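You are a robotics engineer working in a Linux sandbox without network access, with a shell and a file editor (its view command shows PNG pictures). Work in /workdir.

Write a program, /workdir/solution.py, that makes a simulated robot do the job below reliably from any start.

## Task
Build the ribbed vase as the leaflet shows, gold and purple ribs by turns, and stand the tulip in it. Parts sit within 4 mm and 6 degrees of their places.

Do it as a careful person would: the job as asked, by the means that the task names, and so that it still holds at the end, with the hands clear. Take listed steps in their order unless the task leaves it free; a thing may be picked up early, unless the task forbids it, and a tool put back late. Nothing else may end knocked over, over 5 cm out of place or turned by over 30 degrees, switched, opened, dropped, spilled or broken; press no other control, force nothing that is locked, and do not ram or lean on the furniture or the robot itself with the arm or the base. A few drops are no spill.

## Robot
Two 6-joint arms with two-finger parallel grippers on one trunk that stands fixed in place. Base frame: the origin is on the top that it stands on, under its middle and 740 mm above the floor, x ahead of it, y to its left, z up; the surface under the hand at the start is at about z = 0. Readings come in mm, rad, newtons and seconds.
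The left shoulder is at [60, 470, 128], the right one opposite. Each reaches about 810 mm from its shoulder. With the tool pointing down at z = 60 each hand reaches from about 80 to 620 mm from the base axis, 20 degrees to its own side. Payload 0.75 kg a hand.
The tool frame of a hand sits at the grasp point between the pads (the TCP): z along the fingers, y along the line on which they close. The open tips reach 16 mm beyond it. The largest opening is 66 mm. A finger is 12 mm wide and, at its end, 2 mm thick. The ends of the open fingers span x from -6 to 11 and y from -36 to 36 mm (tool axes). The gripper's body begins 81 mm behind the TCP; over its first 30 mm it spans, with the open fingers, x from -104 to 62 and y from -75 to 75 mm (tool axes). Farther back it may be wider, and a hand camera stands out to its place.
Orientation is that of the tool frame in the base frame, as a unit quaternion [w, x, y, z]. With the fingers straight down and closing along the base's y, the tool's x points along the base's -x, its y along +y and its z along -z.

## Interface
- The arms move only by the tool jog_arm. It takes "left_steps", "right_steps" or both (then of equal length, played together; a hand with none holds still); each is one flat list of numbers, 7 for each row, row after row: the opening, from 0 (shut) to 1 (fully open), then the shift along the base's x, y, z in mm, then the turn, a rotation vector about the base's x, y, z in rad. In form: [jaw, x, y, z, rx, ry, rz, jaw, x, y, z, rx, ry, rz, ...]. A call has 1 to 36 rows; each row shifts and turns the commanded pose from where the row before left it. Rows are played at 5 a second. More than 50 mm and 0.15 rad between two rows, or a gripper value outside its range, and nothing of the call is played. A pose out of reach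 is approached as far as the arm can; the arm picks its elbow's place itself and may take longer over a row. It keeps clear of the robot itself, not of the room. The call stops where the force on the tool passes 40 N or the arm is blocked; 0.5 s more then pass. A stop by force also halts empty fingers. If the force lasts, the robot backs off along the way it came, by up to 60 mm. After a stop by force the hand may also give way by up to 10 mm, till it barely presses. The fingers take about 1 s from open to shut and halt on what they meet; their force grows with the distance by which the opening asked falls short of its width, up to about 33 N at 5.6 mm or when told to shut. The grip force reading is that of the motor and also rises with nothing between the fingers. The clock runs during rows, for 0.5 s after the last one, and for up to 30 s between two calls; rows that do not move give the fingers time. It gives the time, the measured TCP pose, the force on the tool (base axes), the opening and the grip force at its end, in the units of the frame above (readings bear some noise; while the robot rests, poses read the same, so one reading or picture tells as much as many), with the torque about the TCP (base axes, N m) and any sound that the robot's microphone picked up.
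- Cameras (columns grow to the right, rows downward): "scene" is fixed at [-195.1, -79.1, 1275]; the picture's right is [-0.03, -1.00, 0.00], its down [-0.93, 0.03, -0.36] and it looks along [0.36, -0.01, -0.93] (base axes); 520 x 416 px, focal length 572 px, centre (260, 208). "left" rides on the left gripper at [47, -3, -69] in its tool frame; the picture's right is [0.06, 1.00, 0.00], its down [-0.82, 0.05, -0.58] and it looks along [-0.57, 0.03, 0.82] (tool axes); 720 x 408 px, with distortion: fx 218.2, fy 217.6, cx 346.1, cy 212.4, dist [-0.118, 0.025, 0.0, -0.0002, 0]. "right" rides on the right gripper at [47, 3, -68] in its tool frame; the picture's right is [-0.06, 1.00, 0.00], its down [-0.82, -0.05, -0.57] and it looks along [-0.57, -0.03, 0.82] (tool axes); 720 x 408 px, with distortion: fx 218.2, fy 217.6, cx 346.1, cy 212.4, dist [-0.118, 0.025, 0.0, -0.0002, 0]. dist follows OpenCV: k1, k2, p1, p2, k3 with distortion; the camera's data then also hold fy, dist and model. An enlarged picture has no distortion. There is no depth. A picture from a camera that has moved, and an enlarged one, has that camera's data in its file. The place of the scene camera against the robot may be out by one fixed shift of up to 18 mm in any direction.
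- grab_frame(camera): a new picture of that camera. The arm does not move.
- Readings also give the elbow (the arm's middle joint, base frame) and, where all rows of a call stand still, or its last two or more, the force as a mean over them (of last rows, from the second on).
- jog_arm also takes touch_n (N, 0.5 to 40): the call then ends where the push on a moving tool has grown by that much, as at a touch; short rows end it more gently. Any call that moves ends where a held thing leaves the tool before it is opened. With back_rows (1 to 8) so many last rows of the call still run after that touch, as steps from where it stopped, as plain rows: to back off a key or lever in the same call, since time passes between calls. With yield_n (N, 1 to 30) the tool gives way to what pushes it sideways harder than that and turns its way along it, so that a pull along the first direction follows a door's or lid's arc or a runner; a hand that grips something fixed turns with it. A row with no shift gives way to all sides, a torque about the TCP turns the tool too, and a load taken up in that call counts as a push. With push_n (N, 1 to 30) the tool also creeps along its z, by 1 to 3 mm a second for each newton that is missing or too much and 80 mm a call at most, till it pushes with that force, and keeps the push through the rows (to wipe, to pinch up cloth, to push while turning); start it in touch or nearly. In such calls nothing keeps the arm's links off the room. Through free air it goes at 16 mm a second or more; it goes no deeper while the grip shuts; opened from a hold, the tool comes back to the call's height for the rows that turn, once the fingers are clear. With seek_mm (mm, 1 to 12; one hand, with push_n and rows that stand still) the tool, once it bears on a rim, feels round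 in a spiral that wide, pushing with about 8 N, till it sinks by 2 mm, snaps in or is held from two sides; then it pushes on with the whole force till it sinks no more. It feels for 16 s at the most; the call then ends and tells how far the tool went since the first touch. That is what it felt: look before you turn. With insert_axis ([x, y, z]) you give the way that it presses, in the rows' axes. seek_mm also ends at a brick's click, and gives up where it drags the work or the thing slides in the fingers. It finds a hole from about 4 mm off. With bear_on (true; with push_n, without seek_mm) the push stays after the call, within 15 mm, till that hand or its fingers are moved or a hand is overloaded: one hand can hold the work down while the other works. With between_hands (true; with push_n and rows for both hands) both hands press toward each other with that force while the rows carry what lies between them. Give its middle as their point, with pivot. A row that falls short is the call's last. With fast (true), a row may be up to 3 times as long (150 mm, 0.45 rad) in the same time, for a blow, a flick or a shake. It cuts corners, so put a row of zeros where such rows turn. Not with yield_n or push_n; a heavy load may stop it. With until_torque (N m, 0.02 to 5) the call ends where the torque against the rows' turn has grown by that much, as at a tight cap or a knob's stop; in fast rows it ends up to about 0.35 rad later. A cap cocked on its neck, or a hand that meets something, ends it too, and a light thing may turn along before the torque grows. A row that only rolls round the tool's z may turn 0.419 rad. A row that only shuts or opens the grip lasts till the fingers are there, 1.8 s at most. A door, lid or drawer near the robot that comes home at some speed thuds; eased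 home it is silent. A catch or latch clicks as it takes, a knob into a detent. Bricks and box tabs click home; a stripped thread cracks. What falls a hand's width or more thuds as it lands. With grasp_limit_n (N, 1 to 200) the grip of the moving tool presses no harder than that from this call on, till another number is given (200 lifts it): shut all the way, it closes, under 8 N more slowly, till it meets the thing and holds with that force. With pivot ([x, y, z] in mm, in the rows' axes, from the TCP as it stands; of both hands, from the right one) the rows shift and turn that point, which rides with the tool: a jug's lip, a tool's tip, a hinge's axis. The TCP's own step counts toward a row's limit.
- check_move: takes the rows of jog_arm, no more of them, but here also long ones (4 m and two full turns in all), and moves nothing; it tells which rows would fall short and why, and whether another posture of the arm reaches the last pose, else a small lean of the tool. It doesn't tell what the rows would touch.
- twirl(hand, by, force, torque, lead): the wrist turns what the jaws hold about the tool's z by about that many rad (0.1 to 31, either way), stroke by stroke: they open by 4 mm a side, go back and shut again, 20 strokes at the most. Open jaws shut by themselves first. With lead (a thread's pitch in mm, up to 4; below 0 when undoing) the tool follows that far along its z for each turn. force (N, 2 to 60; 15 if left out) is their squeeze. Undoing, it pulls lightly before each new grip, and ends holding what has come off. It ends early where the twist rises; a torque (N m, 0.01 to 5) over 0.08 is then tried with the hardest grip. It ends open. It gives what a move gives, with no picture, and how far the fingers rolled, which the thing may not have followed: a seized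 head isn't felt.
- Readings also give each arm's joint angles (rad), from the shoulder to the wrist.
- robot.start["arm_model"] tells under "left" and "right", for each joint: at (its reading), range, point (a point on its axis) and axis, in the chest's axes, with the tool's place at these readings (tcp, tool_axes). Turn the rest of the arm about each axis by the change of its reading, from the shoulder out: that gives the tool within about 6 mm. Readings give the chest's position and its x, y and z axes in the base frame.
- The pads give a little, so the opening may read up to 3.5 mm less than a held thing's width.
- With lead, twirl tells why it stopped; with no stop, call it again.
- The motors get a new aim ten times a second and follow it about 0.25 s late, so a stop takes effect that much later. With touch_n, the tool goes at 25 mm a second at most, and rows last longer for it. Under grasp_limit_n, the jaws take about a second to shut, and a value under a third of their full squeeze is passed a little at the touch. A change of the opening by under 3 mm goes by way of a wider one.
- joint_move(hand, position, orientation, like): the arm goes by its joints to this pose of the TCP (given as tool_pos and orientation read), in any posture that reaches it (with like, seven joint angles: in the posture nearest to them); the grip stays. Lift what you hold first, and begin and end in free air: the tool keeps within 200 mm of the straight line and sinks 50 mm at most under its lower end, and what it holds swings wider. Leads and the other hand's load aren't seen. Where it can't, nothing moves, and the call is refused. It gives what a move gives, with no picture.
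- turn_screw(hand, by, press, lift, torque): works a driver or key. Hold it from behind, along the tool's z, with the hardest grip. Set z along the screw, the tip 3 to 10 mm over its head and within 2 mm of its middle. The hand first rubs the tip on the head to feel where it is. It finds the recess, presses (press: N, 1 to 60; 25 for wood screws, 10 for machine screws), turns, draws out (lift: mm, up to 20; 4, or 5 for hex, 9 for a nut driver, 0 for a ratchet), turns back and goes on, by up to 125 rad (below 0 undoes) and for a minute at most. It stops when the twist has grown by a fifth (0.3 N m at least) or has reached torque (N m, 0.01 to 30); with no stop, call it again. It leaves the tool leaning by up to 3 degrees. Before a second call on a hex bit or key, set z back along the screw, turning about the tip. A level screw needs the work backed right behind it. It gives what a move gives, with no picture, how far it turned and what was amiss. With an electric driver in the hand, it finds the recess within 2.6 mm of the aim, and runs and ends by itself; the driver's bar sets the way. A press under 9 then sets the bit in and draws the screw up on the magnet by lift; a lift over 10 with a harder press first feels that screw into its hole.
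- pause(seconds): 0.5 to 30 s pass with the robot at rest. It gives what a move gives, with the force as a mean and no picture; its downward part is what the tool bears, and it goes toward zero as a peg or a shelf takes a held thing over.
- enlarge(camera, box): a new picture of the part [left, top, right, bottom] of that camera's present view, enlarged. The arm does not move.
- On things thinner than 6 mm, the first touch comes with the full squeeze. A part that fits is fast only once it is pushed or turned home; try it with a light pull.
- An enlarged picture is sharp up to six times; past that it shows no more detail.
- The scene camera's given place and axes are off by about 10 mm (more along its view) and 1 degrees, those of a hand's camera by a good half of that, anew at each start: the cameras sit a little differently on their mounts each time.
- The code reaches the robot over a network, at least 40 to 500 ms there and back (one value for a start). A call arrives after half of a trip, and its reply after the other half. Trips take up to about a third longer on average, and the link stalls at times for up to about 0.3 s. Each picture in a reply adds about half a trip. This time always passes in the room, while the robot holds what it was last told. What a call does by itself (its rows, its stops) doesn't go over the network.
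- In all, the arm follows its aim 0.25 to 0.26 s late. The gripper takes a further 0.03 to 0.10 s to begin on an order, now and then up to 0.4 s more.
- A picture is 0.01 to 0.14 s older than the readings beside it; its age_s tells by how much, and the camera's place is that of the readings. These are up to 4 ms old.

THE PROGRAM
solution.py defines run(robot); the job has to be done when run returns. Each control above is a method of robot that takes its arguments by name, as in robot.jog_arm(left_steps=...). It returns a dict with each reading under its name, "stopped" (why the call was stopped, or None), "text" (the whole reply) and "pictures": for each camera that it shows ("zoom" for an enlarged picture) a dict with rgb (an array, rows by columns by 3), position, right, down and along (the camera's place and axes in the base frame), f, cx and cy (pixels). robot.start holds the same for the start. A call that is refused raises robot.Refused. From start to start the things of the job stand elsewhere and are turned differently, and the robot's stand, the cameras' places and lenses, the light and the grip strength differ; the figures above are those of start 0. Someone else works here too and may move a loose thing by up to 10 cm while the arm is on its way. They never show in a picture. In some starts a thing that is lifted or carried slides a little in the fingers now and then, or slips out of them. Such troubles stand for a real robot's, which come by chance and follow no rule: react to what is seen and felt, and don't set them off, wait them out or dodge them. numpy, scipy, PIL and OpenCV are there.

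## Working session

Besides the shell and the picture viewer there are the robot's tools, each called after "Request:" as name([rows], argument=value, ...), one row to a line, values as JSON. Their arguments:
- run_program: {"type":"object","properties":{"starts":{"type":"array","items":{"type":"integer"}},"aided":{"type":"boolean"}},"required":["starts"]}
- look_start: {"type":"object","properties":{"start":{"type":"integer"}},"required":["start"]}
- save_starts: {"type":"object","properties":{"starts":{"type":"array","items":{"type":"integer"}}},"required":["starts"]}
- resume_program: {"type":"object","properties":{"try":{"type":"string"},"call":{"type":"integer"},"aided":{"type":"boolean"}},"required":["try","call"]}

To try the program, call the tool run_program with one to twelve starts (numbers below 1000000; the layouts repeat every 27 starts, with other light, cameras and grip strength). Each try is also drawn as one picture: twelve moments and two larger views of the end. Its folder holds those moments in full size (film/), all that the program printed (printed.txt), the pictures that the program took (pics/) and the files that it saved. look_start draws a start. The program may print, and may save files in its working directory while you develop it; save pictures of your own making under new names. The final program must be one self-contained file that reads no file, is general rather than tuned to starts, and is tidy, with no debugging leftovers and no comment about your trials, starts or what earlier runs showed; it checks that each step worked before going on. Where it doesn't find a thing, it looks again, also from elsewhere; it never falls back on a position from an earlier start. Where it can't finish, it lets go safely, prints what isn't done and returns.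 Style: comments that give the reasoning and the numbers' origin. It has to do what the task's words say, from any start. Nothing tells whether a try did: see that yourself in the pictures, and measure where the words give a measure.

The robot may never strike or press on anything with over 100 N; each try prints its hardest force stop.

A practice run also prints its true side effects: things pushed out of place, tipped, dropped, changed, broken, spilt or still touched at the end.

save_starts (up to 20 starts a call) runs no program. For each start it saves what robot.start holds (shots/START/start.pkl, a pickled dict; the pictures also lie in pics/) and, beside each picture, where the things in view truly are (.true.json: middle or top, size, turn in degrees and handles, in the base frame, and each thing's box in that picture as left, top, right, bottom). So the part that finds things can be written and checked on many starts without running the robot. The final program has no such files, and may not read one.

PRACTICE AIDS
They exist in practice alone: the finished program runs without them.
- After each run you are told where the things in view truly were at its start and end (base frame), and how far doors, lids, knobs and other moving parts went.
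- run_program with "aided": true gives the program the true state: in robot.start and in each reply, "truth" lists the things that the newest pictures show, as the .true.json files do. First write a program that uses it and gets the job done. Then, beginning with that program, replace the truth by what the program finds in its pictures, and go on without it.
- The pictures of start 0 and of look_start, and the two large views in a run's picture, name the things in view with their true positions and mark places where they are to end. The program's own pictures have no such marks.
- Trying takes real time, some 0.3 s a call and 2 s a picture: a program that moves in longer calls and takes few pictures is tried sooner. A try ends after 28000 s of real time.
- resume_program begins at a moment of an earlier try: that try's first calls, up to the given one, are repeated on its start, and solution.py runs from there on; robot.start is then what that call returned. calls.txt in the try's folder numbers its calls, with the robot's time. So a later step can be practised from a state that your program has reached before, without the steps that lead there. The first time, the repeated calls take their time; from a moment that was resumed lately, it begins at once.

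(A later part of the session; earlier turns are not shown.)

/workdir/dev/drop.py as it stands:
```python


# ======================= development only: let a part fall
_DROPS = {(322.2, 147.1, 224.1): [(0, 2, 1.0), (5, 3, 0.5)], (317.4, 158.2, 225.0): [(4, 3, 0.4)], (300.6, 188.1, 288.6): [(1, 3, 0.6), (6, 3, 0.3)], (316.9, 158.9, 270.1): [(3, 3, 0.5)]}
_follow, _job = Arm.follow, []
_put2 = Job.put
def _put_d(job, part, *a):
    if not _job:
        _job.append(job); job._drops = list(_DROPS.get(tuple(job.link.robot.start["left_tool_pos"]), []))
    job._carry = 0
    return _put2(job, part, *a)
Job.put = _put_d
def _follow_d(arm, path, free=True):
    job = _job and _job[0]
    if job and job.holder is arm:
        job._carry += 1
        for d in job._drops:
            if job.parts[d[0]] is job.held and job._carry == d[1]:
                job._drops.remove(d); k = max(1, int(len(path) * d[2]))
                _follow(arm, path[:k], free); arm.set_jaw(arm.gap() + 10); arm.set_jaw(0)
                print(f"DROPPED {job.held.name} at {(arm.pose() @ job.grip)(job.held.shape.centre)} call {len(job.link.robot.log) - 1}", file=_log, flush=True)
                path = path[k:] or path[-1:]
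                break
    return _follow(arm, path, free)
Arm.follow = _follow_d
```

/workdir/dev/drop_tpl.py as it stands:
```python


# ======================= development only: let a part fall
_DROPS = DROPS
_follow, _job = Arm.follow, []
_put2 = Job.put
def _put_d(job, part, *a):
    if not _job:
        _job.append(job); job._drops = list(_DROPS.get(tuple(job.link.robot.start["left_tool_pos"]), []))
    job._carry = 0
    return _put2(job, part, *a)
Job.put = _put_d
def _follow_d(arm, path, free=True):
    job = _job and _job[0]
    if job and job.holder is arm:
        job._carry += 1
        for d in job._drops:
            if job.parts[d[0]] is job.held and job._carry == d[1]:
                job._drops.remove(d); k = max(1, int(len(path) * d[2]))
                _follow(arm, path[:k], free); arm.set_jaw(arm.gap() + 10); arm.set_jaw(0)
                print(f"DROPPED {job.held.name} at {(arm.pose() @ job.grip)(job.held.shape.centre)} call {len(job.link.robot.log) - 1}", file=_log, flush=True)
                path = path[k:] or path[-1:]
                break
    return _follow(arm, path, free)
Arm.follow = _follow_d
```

```bash
cd /workdir && sed -n 1,380p src/e_job.py
```

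```text
# ----------------------------------------------------------------- the job

def hand_pose(p, yaw=0.0, tilt=0.0, roll=0.0):
    """Fingers down, the camera looking toward `yaw`; tilt swings the tips that way too."""
    return Pose(p, about(EZ, yaw) @ about(EY, -tilt) @ about(EX, roll) @ DOWN)


def best_of(candidates, penalty):
    """The (score, item) that is best after its penalty, which is only worked out where it can matter."""
    best = (-math.inf, None)
    for score, item in sorted(candidates, key=lambda c: -c[0]):
        if score <= best[0]:
            break
        best = max(best, (score - penalty(item), item), key=lambda c: c[0])
    return best


def resting(shape, pose):
    """A fitted pose, raised by as much as it sinks into the mat or the table."""
    return pose.shifted(0, 0, max(0, -Thing(shape, pose).gap_to(FLOOR)))


def squared(grip, tool):
    """A part's pose in the tool's frame, keeping only what the pads allow: a shift along them and a turn between them."""
    return Pose().nudged(Pose().to(grip @ tool) * vec(1, 0, 1, 0, 1, 0)) @ tool.inv()


@functools.cache
def clear_of(shape, grasp):
    """How far back from a grasp the fingers are clear of the part; None if the part does not fit the hand there."""
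    part = [Thing(shape)]
    if Thing(hand_shape(round(grasp.width) + 4), grasp.tool).gap_to(part) < 1:
        return None
    return next((by for by in range(45, 200, 10) if Thing(hand_shape(0), backed(grasp.tool, by)).gap_to(part) > 8), None)


def room_between(giver, taker):
    """The clearance between two holds on one part, as the taker comes, as both hold and as the giver opens."""
    old, new = giver.grasp, taker.grasp
    return min(Thing(hand_shape(round(a)), taker.tool).gap_to([Thing(hand_shape(round(b)), giver.tool)])
               for a, b in ((new.opening, old.width), (new.width, old.width), (new.width, old.release)))


def grips(hold):
    return hold.arm.gap() > 0.3 * hold.grasp.width


# A way to hold a part: the hand, its grasp, the tool's pose in the part's frame (the grasp's, spun
# round the part or as measured), and how far back from there the fingers are clear of it.
Hold = namedtuple("Hold", "score arm grasp tool clear")

# Where a hold brings a part: a seat, with the part's spin there and the height from which it is
# let go. For a handover the seat is in the air and `taker` is the other hand's hold.
Plan = namedtuple("Plan", "score hold seat spin drop taker", defaults=[None])

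# A plan that scores under this is tight or awkward enough to look for a detour.
POOR = -12


class Job:
    def __init__(self, robot):
        self.link = Link(robot)
        self.arms = [Arm(self.link, "left"), Arm(self.link, "right")]
        self.foot = Thing(FOOT, Pose((0, 0, FOOT_TOP)))
        self.furniture = FIXTURES + [self.foot]
        # The part in hand, the hold on it, and its pose in the tool's frame.
        self.held = self.hold = self.grip = None
        # How often each (hand, grasp, seat's name) has failed.
        self.failures = Counter()
        ribs = [Part(f"{kind.colour} rib {n % 3 + 1}", kind, rack_seat(y, 0 if abs(y) == 190 else 180))
                for n, (kind, y) in enumerate(zip([GOLD] * 3 + [PURPLE] * 3, RACK_PLACES))]
        self.parts = ribs + [Part("tube", TUBE, HOLDER), Part("collar", COLLAR), Part("tulip", TULIP)]

    # ---- where things are

    @property
    def holder(self):
        return self.hold and self.hold.arm

    def other(self, arm):
        return self.arms[arm is self.arms[0]]

    def limbs(self, arm, q=None, gap=None):
        """An arm's hand, forearm and load."""
        things = limb(arm, arm.joints() if q is None else q, arm.gap() if gap is None else gap)
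        return things + ([Thing(self.held.shape, things[0].pose @ self.grip)] if arm is self.holder else [])

    def scenery(self, but=None):
        return [t for t in self.furniture + self.parts if t.pose is not None and t is not but and t is not self.held]

    def clearance(self, arm):
        """How near the arm and its load come to anything, as a function of its joint angles."""
        neighbour = self.limbs(self.other(arm))
        things, gap = self.scenery() + FLOOR + neighbour[2:], max(arm.gap(), arm.jaw * MAX_GAP)
        # The other arm is given 20 mm more, as only part of it is modelled; so is a spot where this one was stopped.
        return lambda q: min([min(t.gap_to(things), t.gap_to(neighbour[:2]) - 20) for t in self.limbs(arm, q, gap)]
                             + [arm.travel(q, snag) - 20 for snag in arm.snags])

    def slot(self, angle):
        # From the gate, 18 mm farther out, a rib comes in without passing over its neighbours.
        return Seat(angle, self.foot.pose @ Pose(SLOT_RADIUS * heading(angle), about(EZ, angle)), [15], 18 * heading(angle) + 34 * EZ)

    def middle_seat(self, part):
        """Heights of the tube, collar and tulip over the foot's top, from the parts' own sizes."""
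        z, entries, drops = {"tube": (-16, [147, 16], (0, 4, 8)), "collar": (112, [19], (0,)),
                             "tulip": (-12, [154], range(8, 50, 7))}[part.name]
        return Seat(part.name, self.foot.pose.shifted(0, 0, z), entries, (max(entries[0], 142 - z) + 16) * EZ, drops)

    def clearings(self, part, posture):
        """Seats on the mat for a part in this posture, those with most room round them first."""
        things, seats = self.scenery(part), []
        for x, y, yaw in itertools.product(range(-80, 140, 30), range(-270, 271, 45), range(0, 360, 30)):
            pose = Pose(R=about(EZ, yaw)) @ posture
            pose = pose.shifted(vec(x, y, BOARD_Z - pose(part.shape.corners)[:, 2].min()) - pose(part.shape.centre) * [1, 1, 0])
            corners = pose(part.shape.corners)[:, :2]
            if np.all((corners > BOARD_BOX[::2]) & (corners < BOARD_BOX[1::2])) and (yaw == 0 or part.kind is not COLLAR):
                seats.append((Thing(part.shape, pose).gap_to(things) - norm((pose.p - part.middle())[:2]) / 100, pose))
        return [Seat("mat", pose, [], 50 * EZ, (2,)) for room, pose in sorted(seats, key=lambda s: -s[0])[:12] if room > 8]

    def rests(self, part):
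        """Free places where a part can be put down and taken anew; if it can stand, then where it stands."""
        stands = [rack_seat(y, yaw) for y in RACK_PLACES for yaw in (0, 180) if part.shape is GOLD.shape]
        stands += [HOLDER] * (part.kind is TUBE)
        taken = [other.seat.name for other in self.parts if other.seat]
        return [seat for seat in stands if seat.name not in taken] or self.clearings(part, part.kind.lying[0])

    # ---- moving

    def check(self, stopped):
        """Turn a lost load or a cut-short move into a Trouble."""
        if stopped and self.held:
            self.link.call("pause", seconds=1.5)
        if self.held and not grips(self.hold):
            part, seat = self.held, self.held.last_seat
            part.doubt, part.last_seen = True, self.holder.pose()(self.grip.p)
            # Lost over a seat, it may have dropped straight into it.
            part.seat = seat if seat and norm((seat.pose.p - part.last_seen)[:2]) < 60 else None
            self.hold, self.held, part.pose = None, None, part.seat and seat.pose
            raise Trouble(f"the {part.name} slipped out of the fingers")
        if stopped:
            raise Trouble(f"a move was cut short: {stopped}")

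    def withdraw(self, arm):
        """After a mishap the hand may be in among things: a load comes out upward, bare fingers backward."""
        clearance = self.clearance(arm)
        for _ in range(14):
            out = arm.pose().shifted(15 * EZ) if arm is self.holder else backed(arm.pose(), 15)
            if clearance(arm.joints()) > 2.5 or arm.solve(out, 0.03) is None:
                break
            self.glide(arm, out, 5, False)

    def go(self, arm, goal):
        """Take a clear way to a pose or to joint angles."""
        self.withdraw(arm)
        q = arm.solve(goal, 0.03) if isinstance(goal, Pose) else goal
        corners = None if q is None else route(arm, q, self.clearance(arm))
        if corners is None:
            raise Trouble(f"the {arm.side} arm has no clear way")
        self.traverse(arm, corners)

    def traverse(self, arm, corners):
        """Follow a route. Where it is cut short the arm backs off by 50 mm, and shuns that spot from then on."""
        start, path = arm.joints(), arm.sweep(corners)
        stopped = arm.follow(path)
        if stopped:
            here = arm.joints()
            arm.snags.append(here)
            done = path[:np.argmin(arm.travel(here, np.array(path)))]
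            arm.follow(arm.sweep([next((q for q in reversed(done) if arm.travel(here, q) > 50), start)], 12), False)
        self.check(stopped)

    def glide(self, arm, goal, speed, free=True):
        self.check(arm.glide(goal, speed, free))

    def park(self, arm):
        """High beside its own stand, the hand is out of the other's way."""
        arm.jaw = float(arm is not self.holder)
        q = arm.inverse(hand_pose((230, -arm.sign * 420, 290), arm.sign * 30))
        if arm.travel(arm.joints(), q) > 40:
            self.go(arm, q)

    # ---- looking

    def look(self, arm, thing):
        """An enlarged picture of a thing; the full one before it fixes the camera's place."""
        view = arm.look()
        uv = view.pixels(thing.pose(thing.shape.corners))
        rim = 22 * view.f[0] / norm(thing.middle() - view.pose.p)
        low = np.clip(uv.min(0) - rim, 0, view.size - 40)
        high = np.clip(uv.max(0) + rim, low + 40, view.size)
        close = arm.look(vec(low, high).astype(int).tolist())
        close.blockers, close.whole = self.blockers(thing, self.arms), view
        close.joints = {each: each.joints() for each in self.arms}
        return close

    def blockers(self, thing, arms):
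        return self.scenery(thing) + [t for arm in arms for t in self.limbs(arm)[:2 if thing is self.held else 3]]

    def viewpoints(self, arm, thing, heights, dips, taken=()):
        """The best (score, joint angles) from which the arm's camera sees a thing, well apart from those taken.

        `heights` are in degrees over the thing, `dips` how far it lies toward the fingers in the picture."""
        centre, here, eye = thing.middle(), arm.joints(), arm.mount().p
        flat = thing.shape is GOLD.shape
        candidates = []
        for yaw, height, dip, far in itertools.product(range(0, 360, 15), heights, dips, (200, 250, 320, 400)):
            sight = heading(yaw) * math.cos(math.radians(height)) - EZ * math.sin(math.radians(height))
            apart = min((math.degrees(math.acos(min(sight @ unit(centre - place), 1))) for place in taken), default=90)
            if apart < 20:
                continue
            tool = hand_pose(centre - far * sight, yaw, 55 - height - dip) @ Pose(-eye)
            q = arm.solve(tool, 0.15)
            if q is not None:
                side_on = flat * 5 * (1 - min(abs(sight @ thing.pose.R[:, 1]), 0.9))
                candidates.append((-far / 100 - arm.travel(here, q) / 400 - side_on - arm.awkwardness(q)
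                                   - abs(height - heights[0]) / 20 - max(0, 35 - apart) / 2, q))
        clearance = self.clearance(arm)
        things = self.blockers(thing, [self.other(arm)])

        def penalty(q):
            if clearance(q) < 18:
                return math.inf
            hand = limb(arm, q, MAX_GAP)[0]
            camera = hand.pose(eye)
            points = thing.pose(outline(thing.shape, thing.pose.inv()(camera), 6.0)[0])
            return 8 * hidden(camera, points, things + [hand]).mean()

        return best_of(candidates, penalty)

    def views_of(self, thing, arms, heights, dips, count=2):
        """Enlarged pictures of a thing from different sides, by the arm that is best placed."""
        arm, (_, q) = max(((arm, self.viewpoints(arm, thing, heights, dips)) for arm in arms), key=lambda c: c[1][0])
        views, arm.jaw = [], 1.0
        if len(arms) > 1:
            self.park(self.other(arm))
        self.withdraw(arm)
        tried = []
        while q is not None and len(tried) < count + 2:
            tried.append((arm.true_pose(q) @ arm.mount()).p)
            corners = route(arm, q, self.clearance(arm))
            if corners:
                self.traverse(arm, corners)
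                views.append(self.look(arm, thing))
            q = self.viewpoints(arm, thing, heights, dips, tried)[1] if len(views) < count else None
        if not views:
            raise Trouble("no camera can be brought into view")
        return views

    def survey(self):
        """Calibrate both arms on the mat's grid, in postures that turn every joint, high over all parts."""
        views = {}
        for arm in self.arms:
            # The foot stands about this far ahead and to the right; the grid search allows for 160 mm either way.
            arm.errors[:2] = -250, 60
            views[arm] = [arm.place_view(View(self.link.state["pictures"][arm.side]), 8)]
        for arm in self.arms:
            if not arm.fixes:
                arm.errors[:2] = self.other(arm).errors[:2]
        for x, y, z, yaw, tilt, roll in ((20, 140, 230, 0, 0, 0), (30, 200, 240, 60, -10, 0), (60, 140, 230, -40, 15, 0),
                                         (40, 150, 215, 95, 0, 0), (20, 200, 215, 10, -20, 15), (40, 180, 215, 30, 20, -15)):
            goals = {arm: arm.solve(hand_pose((x, -arm.sign * y, z), arm.sign * yaw, tilt, arm.sign * roll)) for arm in self.arms}
            self.check(self.link.follow({arm: arm.sweep([q]) for arm, q in goals.items() if q is not None}))
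            for arm in self.arms:
                # Three fixes make the model good to 5 mm, a quarter of a square.
                views[arm].append(arm.look(cells=8 if not arm.fixes else 1 if len(arm.fixes) < 3 else 0))
        for arm in self.arms:
            if len(arm.fixes) < 3:
                raise Trouble(f"the {arm.side} camera does not find the mat")
            arm.teal = np.median(np.vstack([v.log_colours(1.0)[mat_mask(v)] for v in views[arm]]), 0)
            for view in views[arm]:
                view.teal = arm.teal
        views = [view for arm in self.arms for view in views[arm] if view.fixed]
        self.furniture += [Thing(STANDS, self.arms[1].base()), Thing(LEAFLET, leaflet_pose(views))]
        for part in self.parts[-2:]:
            self.spot(part, views)

    def take_stock(self):
        """After a mishap: has the part in hand slid, and has the mat, perhaps by whole squares?"""
        if self.held:
            self.measure_grip(False, (40, 40, 40))
        arm = self.other(self.holder or self.arms[1])
        self.park(self.other(arm))
        before, arm.jaw = arm.base(), 1.0
        for y, yaw in ((140, 0), (200, 50), (220, 0)):
            self.go(arm, hand_pose((20, -arm.sign * y, 240), arm.sign * yaw))
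            if arm.look(cells=4).fixed:
                break
        if norm((move := arm.base() @ before.inv()).p[:2]) > 4:
            self.other(arm).slide(move)
            for thing in self.furniture[-2:]:
                thing.pose = move @ thing.pose

    def spot(self, part, views):
        """Look for a part that lies loose; it gets the pose that the pictures agree with best, if any."""
        best = 0.45
        for view in sorted(views, key=lambda v: -likeness(v, part.kind.colour).sum())[:4]:
            view.blockers = self.scenery(part)
            for guess in lying_guesses(view, part.kind):
                pose, share = fit([view], part.kind.colour, part.kind.face, guess, (5, 5, 2, 4, 4, 4))
                if share > best:
                    best, part.pose = share, pose
        return best > 0.45

    def find(self, part):
        """Measure a part from two sides; if it is not where it was, search the table, nearest first."""
        if part.pose is not None:
            if self.measure(part):
                return
            part.last_seen, part.pose, part.seat = part.middle(), None, None
        spots = [vec(x, y, 0) for x in (-130, 0, 130) for y in (-400, -250, -90, 90, 250)]
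        for spot in [part.last_seen * [1, 1, 0]] + sorted(spots, key=lambda s: norm((s - part.last_seen)[:2])):
            try:
                views = self.views_of(Thing(Shape(box((-60, 60), (-60, 60), (9, 10))), Pose(spot)), self.arms, (70, 55), (-20,), 1)
            except Trouble:
                continue
            if self.spot(part, [views[0].whole]):
                if self.measure(part):
                    return
                part.pose = None
        raise Trouble(f"the {part.name} is nowhere to be seen")

    def measure(self, part):
        """Refit a part's pose from two sides; True if it is there."""
        kind = part.kind
        views = self.views_of(part, self.arms, (35, 50, 20) if part.seat else (60, 70, 45), (0, -20))
        pose, share = fit(views, kind.colour, kind.face, part.pose, (4, 4, 4, 4, 4, 4))
        if share < 0.6 and not part.seat and self.spot(part, [views[0].whole]):
            pose, share = fit(views, kind.colour, kind.face, part.pose, (5, 5, 5, 8, 8, 5))
        if share > 0.45:
            part.pose, part.doubt = resting(part.shape, pose), False
            if part.seat and part.offset(part.seat)[0] > 4:
                part.seat = None
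        return share > 0.45

    def measure_foot(self):
        """The foot has a millimetre and two degrees of play between its stops, and each rib stirs it."""
        views = [self.look(arm, self.foot) for arm in self.arms]
        # Its rim always shows; its slots, which alone tell its turn, are hidden once most ribs are in.
        for colour, shape, turning in (("marble", FOOT, 0.1), ("holes", FOOT_HOLES, 1)):
            pose, share = fit(views, colour, shape, self.foot.pose, (0.7, 0.7, 0.1, 0.1, 0.1, turning))
            if share > 0.5:
                self.foot.pose = pose

    def measure_grip(self, with_foot, rises=(0, 40, 40)):
        """The other hand looks how the part sits in the fingers; it is raised while the view is poor."""
        arm, viewer, part = self.holder, self.other(self.holder), self.held
        best = (None, 0.0)
        for count, rise in enumerate(rises, 1):
            if rise and arm.solve(higher := arm.pose().shifted(rise * EZ), 0.03) is not None:
                self.go(arm, higher)
            part.pose = arm.look().tool @ self.grip
            # A rib held across its width faces the hand's own camera.
            views = [self.look(arm, part)] if part.shape is GOLD.shape and self.hold.grasp.width > 40 else []
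            score = self.viewpoints(viewer, part, (30, 45, 15), (0, 15))[0]
            if score > POOR or (count == len(rises) and not views):
                views += self.views_of(part, [viewer], (30, 45, 15), (0, 15))
            if views:
                if with_foot:
                    self.measure_foot()
                best = max(best, self.fit_grip(views), key=lambda f: f[1])
                if best[1] > 0.7:
                    break
        if best[1] < 0.35:
            raise Trouble(f"the {part.name} cannot be made out in the fingers")
        part.pose, self.grip = arm.pose() @ best[0], best[0]

    def fit_grip(self, views):
        """The held part's pose in the tool's frame, and the share of its outline that bears this out."""
        arm, kind, tool = self.holder, self.held.kind, self.holder.pose()
        # The holding arm creeps by a millimetre or two meanwhile, so each view is moved along with it.
        for view in views:
            view.pose = tool @ arm.pose(view.joints[arm]).inv() @ view.pose
        # It can only have slid along the pads and turned between them; a flat one cannot even rock.
        best, rock = (None, 0.0), 0.5 if self.hold.grasp.width < 6 else 1.5
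        for angle in (0, 12, -12, 25, -25, 40, -40):
            guess = tool @ Pose(R=about(EY, angle)) @ self.grip
            pose, share = fit(views, kind.colour, kind.face, guess, (4, 0.7, 4, rock, 5, rock), tool)
            best = max(best, (tool.inv() @ pose, share), key=lambda f: f[1])
```

```bash
cd /workdir && sed -n 381,740p src/e_job.py
```

```text
            if share > 0.7:
                break
        return best

    # ---- planning

    def rate(self, arm, ways, things):
        """The best (score, choice) of some ways, each a choice, its cost and the tool's poses with the fingers' gaps."""
        candidates = []
        for choice, cost, stops in ways:
            qs = list(itertools.takewhile(lambda q: q is not None, (arm.solve(tool, 0.04) for tool, _ in stops)))
            if len(qs) == len(stops) and abs(np.diff(qs, axis=0)).max() < 1.0:
                candidates.append((-cost - max(map(arm.awkwardness, qs)), (choice, qs, [gap for _, gap in stops])))

        def penalty(way):
            _, qs, gaps = way
            room = 7.0
            for q, gap in zip(qs + [(a + b) / 2 for a, b in zip(qs, qs[1:])], gaps + gaps[1:]):
                hand, fore = limb(arm, q, gap)
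                # Fingertips may brush the table, which they cannot push away.
                room = min(room, hand.gap_to(things), 2 * hand.gap_to(FLOOR) + 4, fore.gap_to(things + FLOOR) - 8)
                if room < 0:
                    return math.inf
            return 1.5 * (7 - room) + 5 * max(0, 2 - room)

        score, way = best_of(candidates, penalty)
        return score, way and way[0]

    def holds(self, part, pose, source):
        """The ways to get hold of a part that has this pose, in the source seat if any; the surest grasps first."""
        if part is self.held and pose is part.pose:
            yield self.hold._replace(score=0, tool=self.grip.inv())
            return
        lift, things = (source.gate[2] if source else 40) * EZ, self.scenery(part)
        for grasp, arm in itertools.product(sorted(part.kind.grasps, key=lambda g: g.cost), self.arms):
            if clear := clear_of(part.shape, grasp):
                tools = [(spin @ grasp.tool, pose @ spin @ grasp.tool) for spin in part.kind.spins]
                # What lies loose is best taken from straight above.
                ways = [(spun, (not source) * 5 * (1 + tool.R[2, 2]),
                         [(backed(tool, clear), grasp.opening), (tool, grasp.opening), (tool.shifted(lift), grasp.width)])
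                        for spun, tool in tools if tool.R[2, 2] < -0.2]
                score, spun = self.rate(arm, ways, things)
                if spun:
                    yield Hold(score, arm, grasp, spun, clear)

    def plan(self, part, holds, seat):
        """The best way to bring a part straight to a seat with one of these holds; or None."""
        best, things = None, self.scenery(part)
        for hold in holds:
            arm, grasp, ways = hold.arm, hold.grasp, []
            bound = hold.score - grasp.cost - 6 * self.failures[arm, grasp, seat.name]
            if best and -grasp.cost <= best.score:
                break
            if best and bound <= best.score:
                continue
            for spin in part.kind.spins:
                home = seat.pose @ spin @ hold.tool
                gate = home.shifted(seat.gate)
                # A hand that is there already should not swing round for a small gain.
                cost = min(4 * norm(arm.pose().to(home)[3:]), 2) if arm is self.holder else 0
                # A purple rib gets between the gold ones only over their tops or from farther out.
                if part.kind is PURPLE and seat.name in SLOT_ANGLES:
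                    cost += 12 * all(arm.solve(gate.shifted(d)) is None for d in (100 * EZ, 60 * heading(seat.name)))
                for drop in seat.drops:
                    end = home.shifted(drop * EZ)
                    ways.append(((spin, drop), cost + drop / 8, [(gate, grasp.width), (home.shifted(0, 0, seat.gate[2] - 6), grasp.width),
                                                                 (end, grasp.release), (backed(end, hold.clear), grasp.release)]))
            score, way = self.rate(arm, ways, things)
            if way and (not best or bound + score > best.score):
                best = Plan(bound + score, hold, seat, *way)
        return best

    def meeting(self, part, *holds):
        """The best (score, pose) for a part in the air at which both hands can hold it, pointing at each other."""
        tools = {hold.arm: hold.tool for hold in holds}
        left, right = (tools[arm] for arm in self.arms)
        across = unit(right.R[:, 2] - left.R[:, 2])
        side = unit(np.cross(across, max(left.R.T, key=lambda axis: -abs(axis @ across))))
        frame = Pose((left.p + right.p) / 2, np.column_stack([side, across, np.cross(side, across)]))
        candidates = []
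        for x, z, yaw, roll in itertools.product((220, 290, 360), (210, 280), (-25, 0, 25), range(0, 360, 30)):
            pose = self.arms[0].base() @ Pose((x, 0, z), about(EZ, yaw) @ about(EY, roll)) @ frame.inv()
            stops = [(hold.arm, hold.arm.solve(backed(pose @ hold.tool, by), 0.2)) for hold in holds for by in (0, hold.clear)]
            if all(q is not None for _, q in stops):
                candidates.append((-max(arm.awkwardness(q) for arm, q in stops) - abs(yaw) / 50, (pose, stops)))
        things = self.scenery(part) + FLOOR

        def penalty(candidate):
            pose, stops = candidate
            limbs = [limb(arm, q, MAX_GAP) for arm, q in stops]
            room = min(t.gap_to(things) for t in [Thing(part.shape, pose)] + sum(limbs, []))
            return 0 if min(room, limbs[0][1].gap_to(limbs[2]), limbs[2][1].gap_to(limbs[0])) > 25 else math.inf

        score, candidate = best_of(candidates, penalty)
        return score, candidate and candidate[0]

    def plan_handover(self, part, holds, seat):
        """The best way to pass a part to the other hand, so that this can bring it to a seat; or None."""
        holds, pairs = list(holds), []
        for grasp, arm in itertools.product(part.kind.grasps, self.arms):
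            givers, clear = [hold for hold in holds if hold.arm is not arm], clear_of(part.shape, grasp)
            put = givers and clear and self.plan(part, [Hold(0, arm, grasp, grasp.tool, clear)], seat)
            for giver, spin in itertools.product(givers if put else [], part.kind.spins[::3]):
                if giver.tool.R[:, 2] @ spin.R @ grasp.tool.R[:, 2] < 0.3:
                    failed = self.failures[giver.arm, giver.grasp, "air"] + self.failures[arm, grasp, "air"]
                    pairs.append((giver.score - giver.grasp.cost / 8 + put.score - 3 * failed,
                                  (giver, put.hold._replace(tool=spin @ grasp.tool))))
        poses = {}

        def penalty(pair):
            room = room_between(*pair)
            if room < 8 or len(poses) > 25:
                return math.inf
            score, poses[pair] = self.meeting(part, *pair)
            return 0.4 * max(0, 16 - room) - score

        score, pair = best_of(pairs, penalty)
        return pair and Plan(score, pair[0], Seat("air", poses[pair], [], 0 * EZ), Pose(), 0, pair[1])

    def reach(self, part, holds, seat):
        """The best way to a seat, straight or by way of the other hand; or None."""
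        best = self.plan(part, copy.copy(holds), seat)
        if not best or best.score < POOR:
            other = self.plan_handover(part, copy.copy(holds), seat)
            best = other if other and (not best or other.score - 3 > best.score) else best
        return best

    def choose(self, part, seat):
        """The way to the seat; failing that, to a place from which there is one."""
        def holds(pose, source):
            return itertools.tee(self.holds(part, pose, source), 1)[0]

        now = holds(part.pose, part.seat)
        best = self.reach(part, now, seat)
        if not best and not part.seat:
            detours = [(plan, rest) for rest in self.rests(part) if (plan := self.reach(part, now, rest))]
            best = next((plan for plan, rest in sorted(detours, key=lambda d: -d[0].score)
                         if self.reach(part, holds(rest.pose, rest if rest.entries else None), seat)), None)
        if not best:
            part.doubt = True
            raise Trouble(f"no grasp brings the {part.name} to its place")
        return best

    # ---- handling

    def take(self, part, hold):
        """Shut the fingers on a part, which the other hand may be holding."""
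        arm, grasp, kind, giver = hold.arm, hold.grasp, part.kind, self.holder
        if not giver:
            self.park(self.other(arm))
        arm.jaw = grasp.opening / MAX_GAP
        self.go(arm, backed(part.pose @ hold.tool, hold.clear))
        if giver:
            part.pose = giver.pose() @ self.grip
        spread, pivot = ((0.4, 0.4, 0.4, 2, 1, 1), Pose(part.pose.p)) if part.seat else ((2, 2, 0.7, 1, 1, 1.5), None)
        view = self.look(arm, part)
        pose, share = fit([view], kind.colour, kind.face, part.pose, spread, pivot)
        if share < 0.35:
            part.doubt = True
            raise Trouble(f"the {part.name} is not where it was")
        if kind is TUBE and not (part.seat or giver) and mouth_is_at_bottom(view, pose):
            part.pose = pose @ Pose(158 * EZ, about(EX, 180))
            raise Trouble("the tube lies the other way round")
        part.pose = resting(part.shape, pose)
        tool = part.pose @ hold.tool
        self.glide(arm, backed(tool, hold.clear - 8), 5)
        self.glide(arm, backed(tool, 14), 8)
        self.glide(arm, backed(tool, 5), 4)
        self.glide(arm, tool, 3, bool(part.seat or giver))
        if part.seat or giver:
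            arm.settle(tool, within=0.8, tries=2)
        there = norm(arm.pose().p - tool.p) < 5
        if there:
            arm.set_jaw(0)
        # The pads give by up to 4 mm.
        if not (there and grips(hold) and -4.8 < arm.gap() - grasp.width < 2.5):
            self.release(hold, grasp.opening)
            part.doubt = True
            raise Trouble(f"the fingers missed the {part.name}")
        given, self.hold, self.held = self.hold, hold, part
        # Shutting, the fingers square the part to themselves.
        self.grip = squared(arm.pose().inv() @ part.pose, hold.tool)
        if given:
            self.release(given, given.grasp.release)
            self.park(giver)

    def lift(self):
        arm, part = self.holder, self.held
        tool, rise = arm.pose(), (part.seat.gate[2] if part.seat else 40) * EZ
        part.seat, part.last_seat = None, part.seat
        self.glide(arm, tool.shifted(rise / 2), 3, False)
        self.glide(arm, tool.shifted(rise), 6, False)

    def release(self, hold, gap):
        hold.arm.set_jaw(gap)
        tool = hold.arm.pose()
        self.glide(hold.arm, backed(tool, 20), 4)
        self.glide(hold.arm, backed(tool, hold.clear), 8)

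    def let_go(self, seat):
        hold, part = self.hold, self.held
        # With the push taken off first, the hand does not jump as the fingers open.
        self.glide(hold.arm, hold.arm.pose(), 4, False)
        self.hold = self.held = None
        part.pose, part.seat, part.doubt = seat.pose, seat if seat.entries else None, True
        self.release(hold, hold.grasp.release)

    def miss(self, home):
        """Where the held part's tip is against its place at this pose of the tool."""
        tip = self.grip(self.held.kind.tip)
        return self.holder.pose()(tip) - home(tip)

    def sink(self, home, level, aside=np.zeros(2)):
        """Down to a level over home or to a stop. The command leads by 6 mm at most, which makes about 10 N."""
        stalls = 0
        while stalls < 2 and (now := self.miss(home))[2] > level + 1:
            # The seat guides the part, and the hand goes with it.
            across = aside + np.clip(now[:2] - aside, -1, 1)
            self.glide(self.holder, home.shifted(across, max(now[2] - 6, level - 1)), 2, False)
            stalls = stalls + 1 if now[2] - self.miss(home)[2] < 0.8 else 0
        return self.miss(home)[2]

    def lower(self, plan, offsets):
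        """Lower the held part into its seat; True once it is in. After a miss it is back at the gate."""
        arm, seat = self.holder, plan.seat
        home, tip, aside = seat.pose @ plan.spin @ self.grip.inv(), self.grip(self.held.kind.tip), np.zeros(2)
        self.go(arm, home.shifted(seat.gate))
        self.held.last_seat = seat
        self.glide(arm, home.shifted(0, 0, seat.gate[2] - 6), 6)
        for entry, level in zip(seat.entries, seat.entries[1:] + [plan.drop or -3]):
            for aside in [aside + seat.pose.R[:2, :2] @ o for o in offsets]:
                if self.miss(home)[2] > entry + 10:
                    self.glide(arm, home.shifted(aside, entry + 7), 4)
                arm.settle(home.shifted(aside, entry + 3.5), tip, 0.6)
                self.glide(arm, home.shifted(aside, entry - 3), 2, False)
                # Heights are good to 2 mm, so only a part that sinks by over twice that has gone in.
                if self.sink(home, max(level, entry - 18), aside) < entry - 4.5:
                    break
                self.glide(arm, home.shifted(aside, entry + 6), 3, False)
            else:
                self.glide(arm, home.shifted(aside, seat.gate[2] - 6), 5, False)
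                self.glide(arm, home.shifted(seat.gate), 6)
                return False
            while (height := self.miss(home)[2]) > level + 32:
                self.glide(arm, home.shifted(aside, max(height - 25, level + 14)), 5)
        self.sink(home, level, aside)
        return True

    def insert(self, plan, seat_for):
        """Bring the held part into the plan's seat and let it go there."""
        part, to_vase = self.held, plan.seat.name == seat_for().name
        for spread in (1.2, 1.8, 2.5):
            self.go(self.holder, plan.seat.pose.shifted(plan.seat.gate) @ plan.spin @ self.grip.inv())
            self.measure_grip(to_vase and part.name not in ("collar", "tulip"))
            self.park(self.other(self.holder))
            plan = self.plan(part, self.holds(part, part.pose, None), seat_for() if to_vase else plan.seat)
            if plan is None:
                raise Trouble(f"the {part.name} has slid too far in the fingers")
            if self.lower(plan, [vec(0, 0)] + [spread * heading(a)[:2] for a in (0, 180, 90, 270)]):
                return self.let_go(plan.seat)
        raise Trouble(f"the {part.name} does not go in")

    def hand_over(self, plan):
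        part, taker = self.held, plan.taker
        self.park(taker.arm)
        self.go(self.holder, plan.seat.pose @ self.grip.inv())
        self.measure_grip(False)
        if room_between(self.hold._replace(tool=self.grip.inv()), taker) < 5:
            raise Trouble(f"the {part.name} has slid too far in the fingers")
        self.take(part, taker)

    def lay(self, plan):
        """Lay the held part on the mat."""
        arm, home = self.holder, plan.seat.pose @ plan.spin @ self.grip.inv()
        self.go(arm, home.shifted(plan.seat.gate))
        self.glide(arm, home.shifted(0, 0, 12), 6)
        self.glide(arm, home.shifted(0, 0, plan.drop), 3, False)
        self.let_go(plan.seat)

    def set_down(self):
        """Lay the held part on a clear stretch of the mat, flat if the hand allows, else turned as it is."""
        part = self.held
        for posture in part.kind.lying + [Pose(R=self.holder.pose().R @ self.grip.R)]:
            for seat in self.clearings(part, posture):
                if plan := self.plan(part, self.holds(part, part.pose, None), seat):
                    return self.lay(plan)

    def put(self, part, seat_for):
        """Bring a part to its place in the vase; `seat_for` tells where that is by now."""
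        play, shaken = 1, False
        self.failures.clear()
        for arm in self.arms:
            arm.snags.clear()
        for _ in range(16):
            plan = None
            # What stops the arms again and again is not to be pushed aside.
            if sum(len(arm.snags) for arm in self.arms) > 4:
                break
            try:
                if shaken:
                    shaken = False
                    self.take_stock()
                if not self.held and part.doubt:
                    self.find(part)
                seat, pressing = seat_for(), False
                if part.seat and part.seat.name == seat.name:
                    beside, above, lean = part.offset(seat)
                    if beside < play and abs(above) < 3.5 and lean < 6:
                        return
                    # Pulled out of the foot, a rib jams and lifts it; so it is only ever pressed farther in.
                    pressing, play = part.shape is GOLD.shape and above < 12, 1.5
                plan = self.choose(part, seat)
                if not self.held:
                    self.take(part, plan.hold)
                    if pressing:
                        self.sink(seat.pose @ self.grip.inv(), -3)
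                        self.let_go(seat)
                        continue
                    self.lift()
                if plan.taker:
                    self.hand_over(plan)
                elif plan.seat.entries:
                    self.insert(plan, seat_for)
                else:
                    self.lay(plan)
            except Trouble as trouble:
                print(trouble)
                shaken = plan is not None
                for hold in filter(None, (plan.hold, plan.taker) if plan else ()):
                    self.failures[hold.arm, hold.grasp, plan.seat.name] += 1
        raise Trouble(f"the {part.name} is not in its place")

    def build(self):
        self.survey()
        # The leaflet: gold ribs, then purple ones between them, the tube, the collar, the tulip.
        for part, angle in zip(self.parts, (270, 30, 150, 90, 330, 210)):
            self.put(part, functools.partial(self.slot, angle))
        for part in self.parts[6:]:
            self.put(part, functools.partial(self.middle_seat, part))

    def leave(self):
        if self.held:
            self.set_down()
        for arm in self.arms:
            self.park(arm)


def run(robot):
    job = Job(robot)
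    for step in (job.build, job.leave):
        try:
            step()
        except Trouble as trouble:
            print("not done:", trouble)
```

```bash
cd /workdir && cat dev/spy.py dev/tail.py dev/mkdrop.py; cat dev/jobs.py; ls runs | tail -20
```

```text
# ======================= development only: truth against estimate
_log = open('spy.txt', 'w')
_print = print
def print(*a, **k):
    _print(*a, **k)
    if 'file' not in k: _print(*a, file=_log, flush=True)
def _truth(job, name):
    ts = [t for t in job._seen.values()] if False else job.link.state.get("truth") or []
    if isinstance(ts, dict): ts = ts.get("things", [])
    return [t for t in ts if name in t["name"]]
def _cmp(job, part, pose):
    base = job.arms[1].base()
    F = np.round(-base.p / 5) * 5 * [1, 1, 0]; F[0] = round((F[0] - 15) / 50) * 50 + 15; F[1] = round(F[1] / 50) * 50
    c = pose(part.shape.centre)
    for t in _truth(job, "board"):
        if abs(t["centre"][0] - 25 - F[0]) < 6: F = vec(t["centre"][0] - 25, t["centre"][1], 0)
    key = {"gold": "gold vase rib", "purple": "purple vase rib", "teal": "tube", "yellow": "collar", "tulip": "tulip"}[part.kind.colour]
    ts = _truth(job, key)
    if not ts: return f"est {c} (no truth)"
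    t = min(ts, key=lambda t: norm(vec(t["centre"]) - F - c))
    tilt = math.degrees(math.acos(min(1, pose.R[2, 2]))); yaw = math.degrees(math.atan2(pose.R[1, 0], pose.R[0, 0]))
    return f"est {c} err {c - vec(t['centre']) + F} tilt {tilt:.0f}/{t['tilt']} yaw {yaw:.0f}/{t['yaw']:.0f}"
def _wrap(name, after):
    f = getattr(Job, name)
    def g(job, *a, **k):
        before = (job.held, job.grip)
        if name == 'lower': job._mark = len(job.link.robot.log)
        r = f(job, *a, **k)
        text = after(job, r, before, *a)
        if text: print(f"[{job.link.state['time_s']:.0f} #{len(job.link.robot.log) - 1}] {name} {text}", file=_log, flush=True)
        return r
    setattr(Job, name, g)
_shares = []
_fit = fit
def fit(*a, **k):
    r = _fit(*a, **k); _shares.append(round(float(r[1]), 2)); return r
def _sh():
    s = _shares[-4:]; _shares.clear(); return s
_wrap("survey", lambda j, r, b: f"fixes {[len(a.fixes) for a in j.arms]} leaflet {j.furniture[-1].pose.p} " + " | ".join(_cmp(j, p, p.pose) if p.pose else "none" for p in j.parts[-2:]) + str(_sh()))
_wrap("measure_foot", lambda j, r, b: f"{j.foot.pose.p[:2]} {np.degrees(rotvec(j.foot.pose.R))[2]:.1f} {_sh()} true {[(t['centre'][:2], t['yaw']) for t in _truth(j, 'foot') + _truth(j, 'board')]}")
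_wrap("measure", lambda j, r, b, p: f"{p.name} {r} {_cmp(j, p, p.pose)} {_sh()}" + (f" off {vec(p.offset(p.seat))}" if p.seat else ""))
_wrap("choose", lambda j, r, b, p, s: f"{p.name} {r.hold.arm.side}>{r.seat.name} score {r.score:.0f} at {r.hold.grasp.tool.p} z {r.hold.grasp.tool.R[:, 2]} drop {r.drop}")
_wrap("take", lambda j, r, b, p, h: f"gap {h.arm.gap()} {_sh()} slip {h.tool.to(j.grip.inv()) * vec(1, 1, 1, 57, 57, 57)}")
_wrap("measure_grip", lambda j, r, b, *s: f"{_cmp(j, j.held, j.held.pose)} tip moved {j.grip(j.held.kind.tip) - b[1](j.held.kind.tip)} turned {np.degrees(b[1].to(j.grip)[3:])} {_sh()}")
_wrap("take_stock", lambda j, r, b: f"base {[a.base().p for a in j.arms]}")
_wrap("lower", lambda j, r, b, plan, o: f"{r} {_cmp(j, j.held, j.holder.pose() @ j.grip)} calls {len(j.link.robot.log) - j._mark}")

# checkpoints, so that resume_program can go on from the start of any part
import pickle as _pk, sys as _sys, types as _types, os as _os
_mod = _types.ModuleType("sol"); _sys.modules["sol"] = _mod
for _c in (Pose, View, Arm, Link, Shape, Thing, Part, Seat, Job, Hold, Grasp):
    _c.__module__ = "sol"; setattr(_mod, _c.__name__, _c)
_named = {k: v for k, v in globals().items() if isinstance(v, (Shape, Kind))}
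_named.update({k + ".shape": v.shape for k, v in list(_named.items()) if isinstance(v, Kind)})
class _P(_pk.Pickler):
    def persistent_id(s, o):
        if isinstance(o, Link): return "link"
        return next((k for k, v in _named.items() if v is o), None) if isinstance(o, (Shape, Kind)) else None
_put = Job.put
def _saving_put(job, part, *a):
    n = len(job.link.robot.log) - 1; job.failures.clear()
    _P(open(f"job{n}.pkl", "wb")).dump((job.__dict__, {k: v for k, v in job.link.state.items() if k != "pictures"}))
    print(f"== {part.name} from call {n}", file=_log, flush=True)
    return _put(job, part, *a)
Job.put = _saving_put
if _os.path.exists("/workdir/dev/resume.txt"):
    _init, _survey = Job.__init__, Job.survey
    def _resumed(job, robot):
        link = Link(robot)
        class U(_pk.Unpickler):
            def persistent_load(s, k): return link if k == "link" else _named[k]
        d, state = U(open(open("/workdir/dev/resume.txt").read().strip(), "rb")).load()
        link.state = {**state, **link.state}; job.__dict__.update(d)
    Job.__init__, Job.survey = _resumed, lambda job: None


# ======================= development only
import pickle as _pickle
np.set_printoptions(precision=1, suppress=True, linewidth=200)
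class _Rec:
    def __init__(s, robot):
        s._r = robot; s.start = robot.start; s.Refused = robot.Refused; s.log = []; s.add('start', {}, robot.start)
    def add(s, n, k, r):
        s.log.append((n, k, {**r, 'pictures': {c: {a: b for a, b in p.items() if a != 'rgb'} for c, p in r['pictures'].items()}}))
    def __getattr__(s, name):
        def f(**k):
            r = getattr(s._r, name)(**k); s.add(name, k, r); return r
        return f
_run = run
def run(robot):
    if type(robot).__name__ == 'Replay': return _run(robot)
    rec = _Rec(robot)
    try: _run(rec)
    finally: _pickle.dump(rec.log, open('log.pkl', 'wb'))
# mkdrop.py "start:part,carry,frac;part,carry,frac" ...
import sys,pickle
D={}
for a in sys.argv[1:]:
    s,r=a.split(':'); st=pickle.load(open(f'/workdir/shots/{s}/start.pkl','rb'))
    D[tuple(st['left_tool_pos'])]=[eval(x) for x in r.split(';')]
open('/workdir/dev/drop.py','w').write(open('/workdir/dev/drop_tpl.py').read().replace('= DROPS','= '+repr(D)))
exec(open('/workdir/dev/env.py').read())
import types
_mod=types.ModuleType('sol'); sys.modules['sol']=_mod
for _c in (Pose,View,Arm,Link,Shape,Thing,Part,Seat,Job,Hold,Grasp): setattr(_mod,_c.__name__,_c)
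_named={k:v for k,v in list(globals().items()) if isinstance(v,(Shape,Kind))}
_named.update({k+'.shape':v.shape for k,v in list(_named.items()) if isinstance(v,Kind)})
def job_at(path):
    link=Link.__new__(Link)
    class U(pickle.Unpickler):
        def persistent_load(s,k): return link if k=='link' else _named[k]
    d,state=U(open(path,'rb')).load(); link.state=state
    j=Job.__new__(Job); j.__dict__.update(d); return j
class Rp:
    class Refused(Exception): pass
    def __init__(s,L,i,stop): s.L,s.i,s.stop=L,i,stop
    def __getattr__(s,name):
        def f(**k):
            if s.i>=s.stop or s.L[s.i+1][0]!=name: raise End(f'{s.i} wants {name}')
            s.i+=1; return s.L[s.i][2]
        return f
_LOGS={}
def upto(run,call,first=None):
    """the job as it was after this call, replayed with the present sources from the part's start"""
    L=_LOGS.setdefault(run,None) or load(run); _LOGS[run]=L
    ns=sorted(int(f.split('job')[-1][:-4]) for f in glob.glob(f'/workdir/runs/{run}/job*.pkl'))
    k=max(i for i,n in enumerate(ns) if n<=(call if first is None else first)); j=job_at(f'/workdir/runs/{run}/job{ns[k]}.pkl')
    j.link.robot=Rp(L,ns[k],call); part=j.parts[k]
    j.seat_for=functools.partial(j.slot,(270,30,150,90,330,210)[k]) if k<6 else functools.partial(j.middle_seat,part)
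    j.part=part
    try: j.put(part,j.seat_for)
    except (End,Trouble) as e: print('replay ended:',e)
    return j
FITS=[]; _fit0=fit
def fit(views,colour,shape,guess,spread,pivot=None):
    r=_fit0(views,colour,shape,guess,spread,pivot)
    FITS.append(dict(by=sys._getframe(1).f_code.co_name,views=[(v,[Thing(b.shape,b.pose) for b in v.blockers]) for v in views],colour=colour,shape=shape,guess=guess,spread=spread,pivot=pivot,result=r)); return r
def show(f,pose=None,path='/tmp/a.png'):
    ims=[draw(v,f['colour'],f['shape'],pose or f['result'][0],like) for v in views_in(f) for like in (False,True)]
    h=400; ims=[cv2.resize(i,(i.shape[1]*h//i.shape[0],h),interpolation=cv2.INTER_AREA if i.shape[0]>h else cv2.INTER_LINEAR) for i in ims]
    cv2.imwrite(path,np.hstack(ims))
019_start8
020_start1
020_start3
021_start41
021_start43
021_start52
021_start56
021_start59
021_start62
023_start100
023_start101
023_start102
023_start103
023_start104
023_start105
024_start100
024_start102
024_start105
024_start106
024_start107
```

```bash
cd /workdir && cat src/[a-e]_*.py > solution.py && python3 -m py_compile solution.py && wc -l solution.py && ls dev/resume.txt
```

```text
1783 solution.py
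ls: cannot access 'dev/resume.txt': No such file or directory
```

Request:
run_program(starts=[200,201,202,203])

```text
start 200: the program ran to its end; ended at 1475 s after 500 calls; force stops 0; side effects: none; picture: runs/025_start200/film.png
truly, at the start (base frame, mm): gold vase rib middle [180.0, 85.0, 84.0], turned -180.0 degrees; purple vase rib middle [180.0, -185.0, 84.0], turned -180.0 degrees; gold vase rib middle [190.0, 140.0, 84.0], turned 0.0 degrees; purple vase rib middle [190.0, -240.0, 84.0], turned 0.0 degrees; gold vase rib middle [180.0, 195.0, 84.0], turned -180.0 degrees; purple vase rib middle [180.0, -295.0, 84.0], turned -180.0 degrees; teal vase tube middle [315.0, 100.0, 87.0], turned -90.0 degrees; gold vase collar middle [349.0, -273.0, 15.0], turned -172.0 degrees; red glitter tulip middle [367.0, -123.0, 15.0], turned -158.0 degrees; marble vase foot middle [215.0, -50.0, 19.0], turned -90.0 degrees; teal project board middle [240.0, -50.0, 22.0], turned -90.0 degrees; vase leaflet middle [510.0, -50.0, 133.0], turned -90.0 degrees
truly, at the end (base frame, mm): gold vase rib middle [215.0, -92.0, 88.0], turned -90.0 degrees; purple vase rib middle [215.0, -9.0, 88.0], turned 90.0 degrees; gold vase rib middle [251.0, -30.0, 88.0], turned 30.0 degrees; purple vase rib middle [251.0, -71.0, 88.0], turned -30.0 degrees; gold vase rib middle [179.0, -30.0, 88.0], turned 151.0 degrees; purple vase rib middle [180.0, -71.0, 88.0], turned -150.0 degrees; teal vase tube middle [215.0, -50.0, 93.0], turned -90.0 degrees; gold vase collar middle [215.0, -50.0, 149.0], turned -82.0 degrees; red glitter tulip middle [215.0, -47.0, 129.0], turned 51.0 degrees

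start 201: the program ran to its end; ended at 1515 s after 543 calls; force stops 0; side effects: none; picture: runs/025_start201/film.png
truly, at the start (base frame, mm): gold vase rib middle [230.0, 35.0, 84.0], turned -180.0 degrees; purple vase rib middle [230.0, -235.0, 84.0], turned -180.0 degrees; gold vase rib middle [240.0, 90.0, 84.0], turned 0.0 degrees; purple vase rib middle [240.0, -290.0, 84.0], turned 0.0 degrees; gold vase rib middle [230.0, 145.0, 84.0], turned -180.0 degrees; purple vase rib middle [230.0, -345.0, 84.0], turned -180.0 degrees; teal vase tube middle [365.0, 50.0, 87.0], turned -90.0 degrees; gold vase collar middle [415.0, -411.0, 13.0], turned -129.0 degrees; red glitter tulip middle [371.0, -140.0, 19.0], turned -32.0 degrees; marble vase foot middle [265.0, -100.0, 19.0], turned -90.0 degrees; teal project board middle [290.0, -100.0, 22.0], turned -90.0 degrees; vase leaflet middle [560.0, -100.0, 133.0], turned -90.0 degrees
truly, at the end (base frame, mm): gold vase rib middle [267.0, -140.0, 88.0], turned -90.0 degrees; purple vase rib middle [267.0, -58.0, 88.0], turned 90.0 degrees; gold vase rib middle [302.0, -79.0, 88.0], turned 30.0 degrees; purple vase rib middle [302.0, -120.0, 88.0], turned -30.0 degrees; gold vase rib middle [231.0, -79.0, 88.0], turned 150.0 degrees; purple vase rib middle [231.0, -120.0, 88.0], turned -150.0 degrees; teal vase tube middle [266.0, -99.0, 93.0], turned 138.0 degrees; gold vase collar middle [267.0, -99.0, 149.0], turned -11.0 degrees; red glitter tulip middle [264.0, -97.0, 129.0], turned -112.0 degrees; marble vase foot middle [267.0, -99.0, 19.0], turned -90.0 degrees; teal project board middle [290.0, -100.0, 22.0], turned -90.0 degrees

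start 202: the program ran to its end; ended at 1400 s after 516 calls; force stops 0; side effects: none; picture: runs/025_start202/film.png
truly, at the start (base frame, mm): gold vase rib middle [180.0, 85.0, 84.0], turned 180.0 degrees; purple vase rib middle [180.0, -185.0, 84.0], turned 180.0 degrees; gold vase rib middle [190.0, 140.0, 84.0], turned 0.0 degrees; purple vase rib middle [190.0, -240.0, 84.0], turned 0.0 degrees; gold vase rib middle [180.0, 195.0, 84.0], turned 180.0 degrees; purple vase rib middle [180.0, -295.0, 84.0], turned 180.0 degrees; teal vase tube middle [315.0, 100.0, 87.0], turned -90.0 degrees; gold vase collar middle [371.0, -331.0, 15.0], turned -15.0 degrees; red glitter tulip middle [362.0, -211.0, 16.0], turned -15.0 degrees; vase leaflet middle [510.0, -50.0, 133.0], turned -90.0 degrees; marble vase foot middle [215.0, -50.0, 19.0], turned -90.0 degrees; teal project board middle [240.0, -50.0, 22.0], turned -90.0 degrees
truly, at the end (base frame, mm): gold vase rib middle [216.0, -92.0, 88.0], turned -89.0 degrees; purple vase rib middle [215.0, -9.0, 88.0], turned 91.0 degrees; gold vase rib middle [251.0, -30.0, 88.0], turned 31.0 degrees; purple vase rib middle [251.0, -71.0, 88.0], turned -30.0 degrees; gold vase rib middle [180.0, -30.0, 88.0], turned 150.0 degrees; purple vase rib middle [180.0, -71.0, 88.0], turned -149.0 degrees; teal vase tube middle [215.0, -51.0, 93.0], turned 30.0 degrees; gold vase collar middle [216.0, -51.0, 149.0], turned 76.0 degrees; red glitter tulip middle [215.0, -53.0, 129.0], turned -49.0 degrees

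start 203: the program ran to its end; ended at 1524 s after 578 calls; force stops 0; side effects: none; picture: runs/025_start203/film.png
truly, at the start (base frame, mm): gold vase rib middle [230.0, 35.0, 84.0], turned -180.0 degrees; purple vase rib middle [230.0, -235.0, 84.0], turned -179.0 degrees; gold vase rib middle [240.0, 90.0, 84.0], turned 0.0 degrees; purple vase rib middle [240.0, -290.0, 84.0], turned 0.0 degrees; gold vase rib middle [230.0, 145.0, 84.0], turned -180.0 degrees; purple vase rib middle [230.0, -345.0, 84.0], turned -180.0 degrees; teal vase tube middle [365.0, 50.0, 87.0], turned -90.0 degrees; gold vase collar middle [348.0, -409.0, 15.0], turned -89.0 degrees; red glitter tulip middle [319.0, -210.0, 28.0], turned 121.0 degrees; marble vase foot middle [265.0, -100.0, 19.0], turned -90.0 degrees; teal project board middle [290.0, -100.0, 22.0], turned -90.0 degrees; vase leaflet middle [553.0, -134.0, 133.0], turned -89.0 degrees
truly, at the end (base frame, mm): gold vase rib middle [267.0, -140.0, 88.0], turned -89.0 degrees; purple vase rib middle [266.0, -58.0, 88.0], turned 91.0 degrees; gold vase rib middle [302.0, -78.0, 88.0], turned 31.0 degrees; purple vase rib middle [302.0, -120.0, 88.0], turned -30.0 degrees; gold vase rib middle [231.0, -79.0, 88.0], turned 151.0 degrees; purple vase rib middle [231.0, -120.0, 88.0], turned -150.0 degrees; teal vase tube middle [267.0, -100.0, 93.0], turned -114.0 degrees; gold vase collar middle [266.0, -99.0, 149.0], turned 74.0 degrees; red glitter tulip middle [265.0, -101.0, 129.0], turned -113.0 degrees; marble vase foot middle [267.0, -100.0, 19.0], turned -89.0 degrees; teal project board middle [290.0, -100.0, 22.0], turned -90.0 degrees
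```

```bash
cd /workdir && for s in 200 201 202 203; do echo "-- $s"; cat runs/025_start$s/printed.txt; done; cp solution.py dev/solution_025.py
```

```text
-- 200
-- 201
-- 202
-- 203
```

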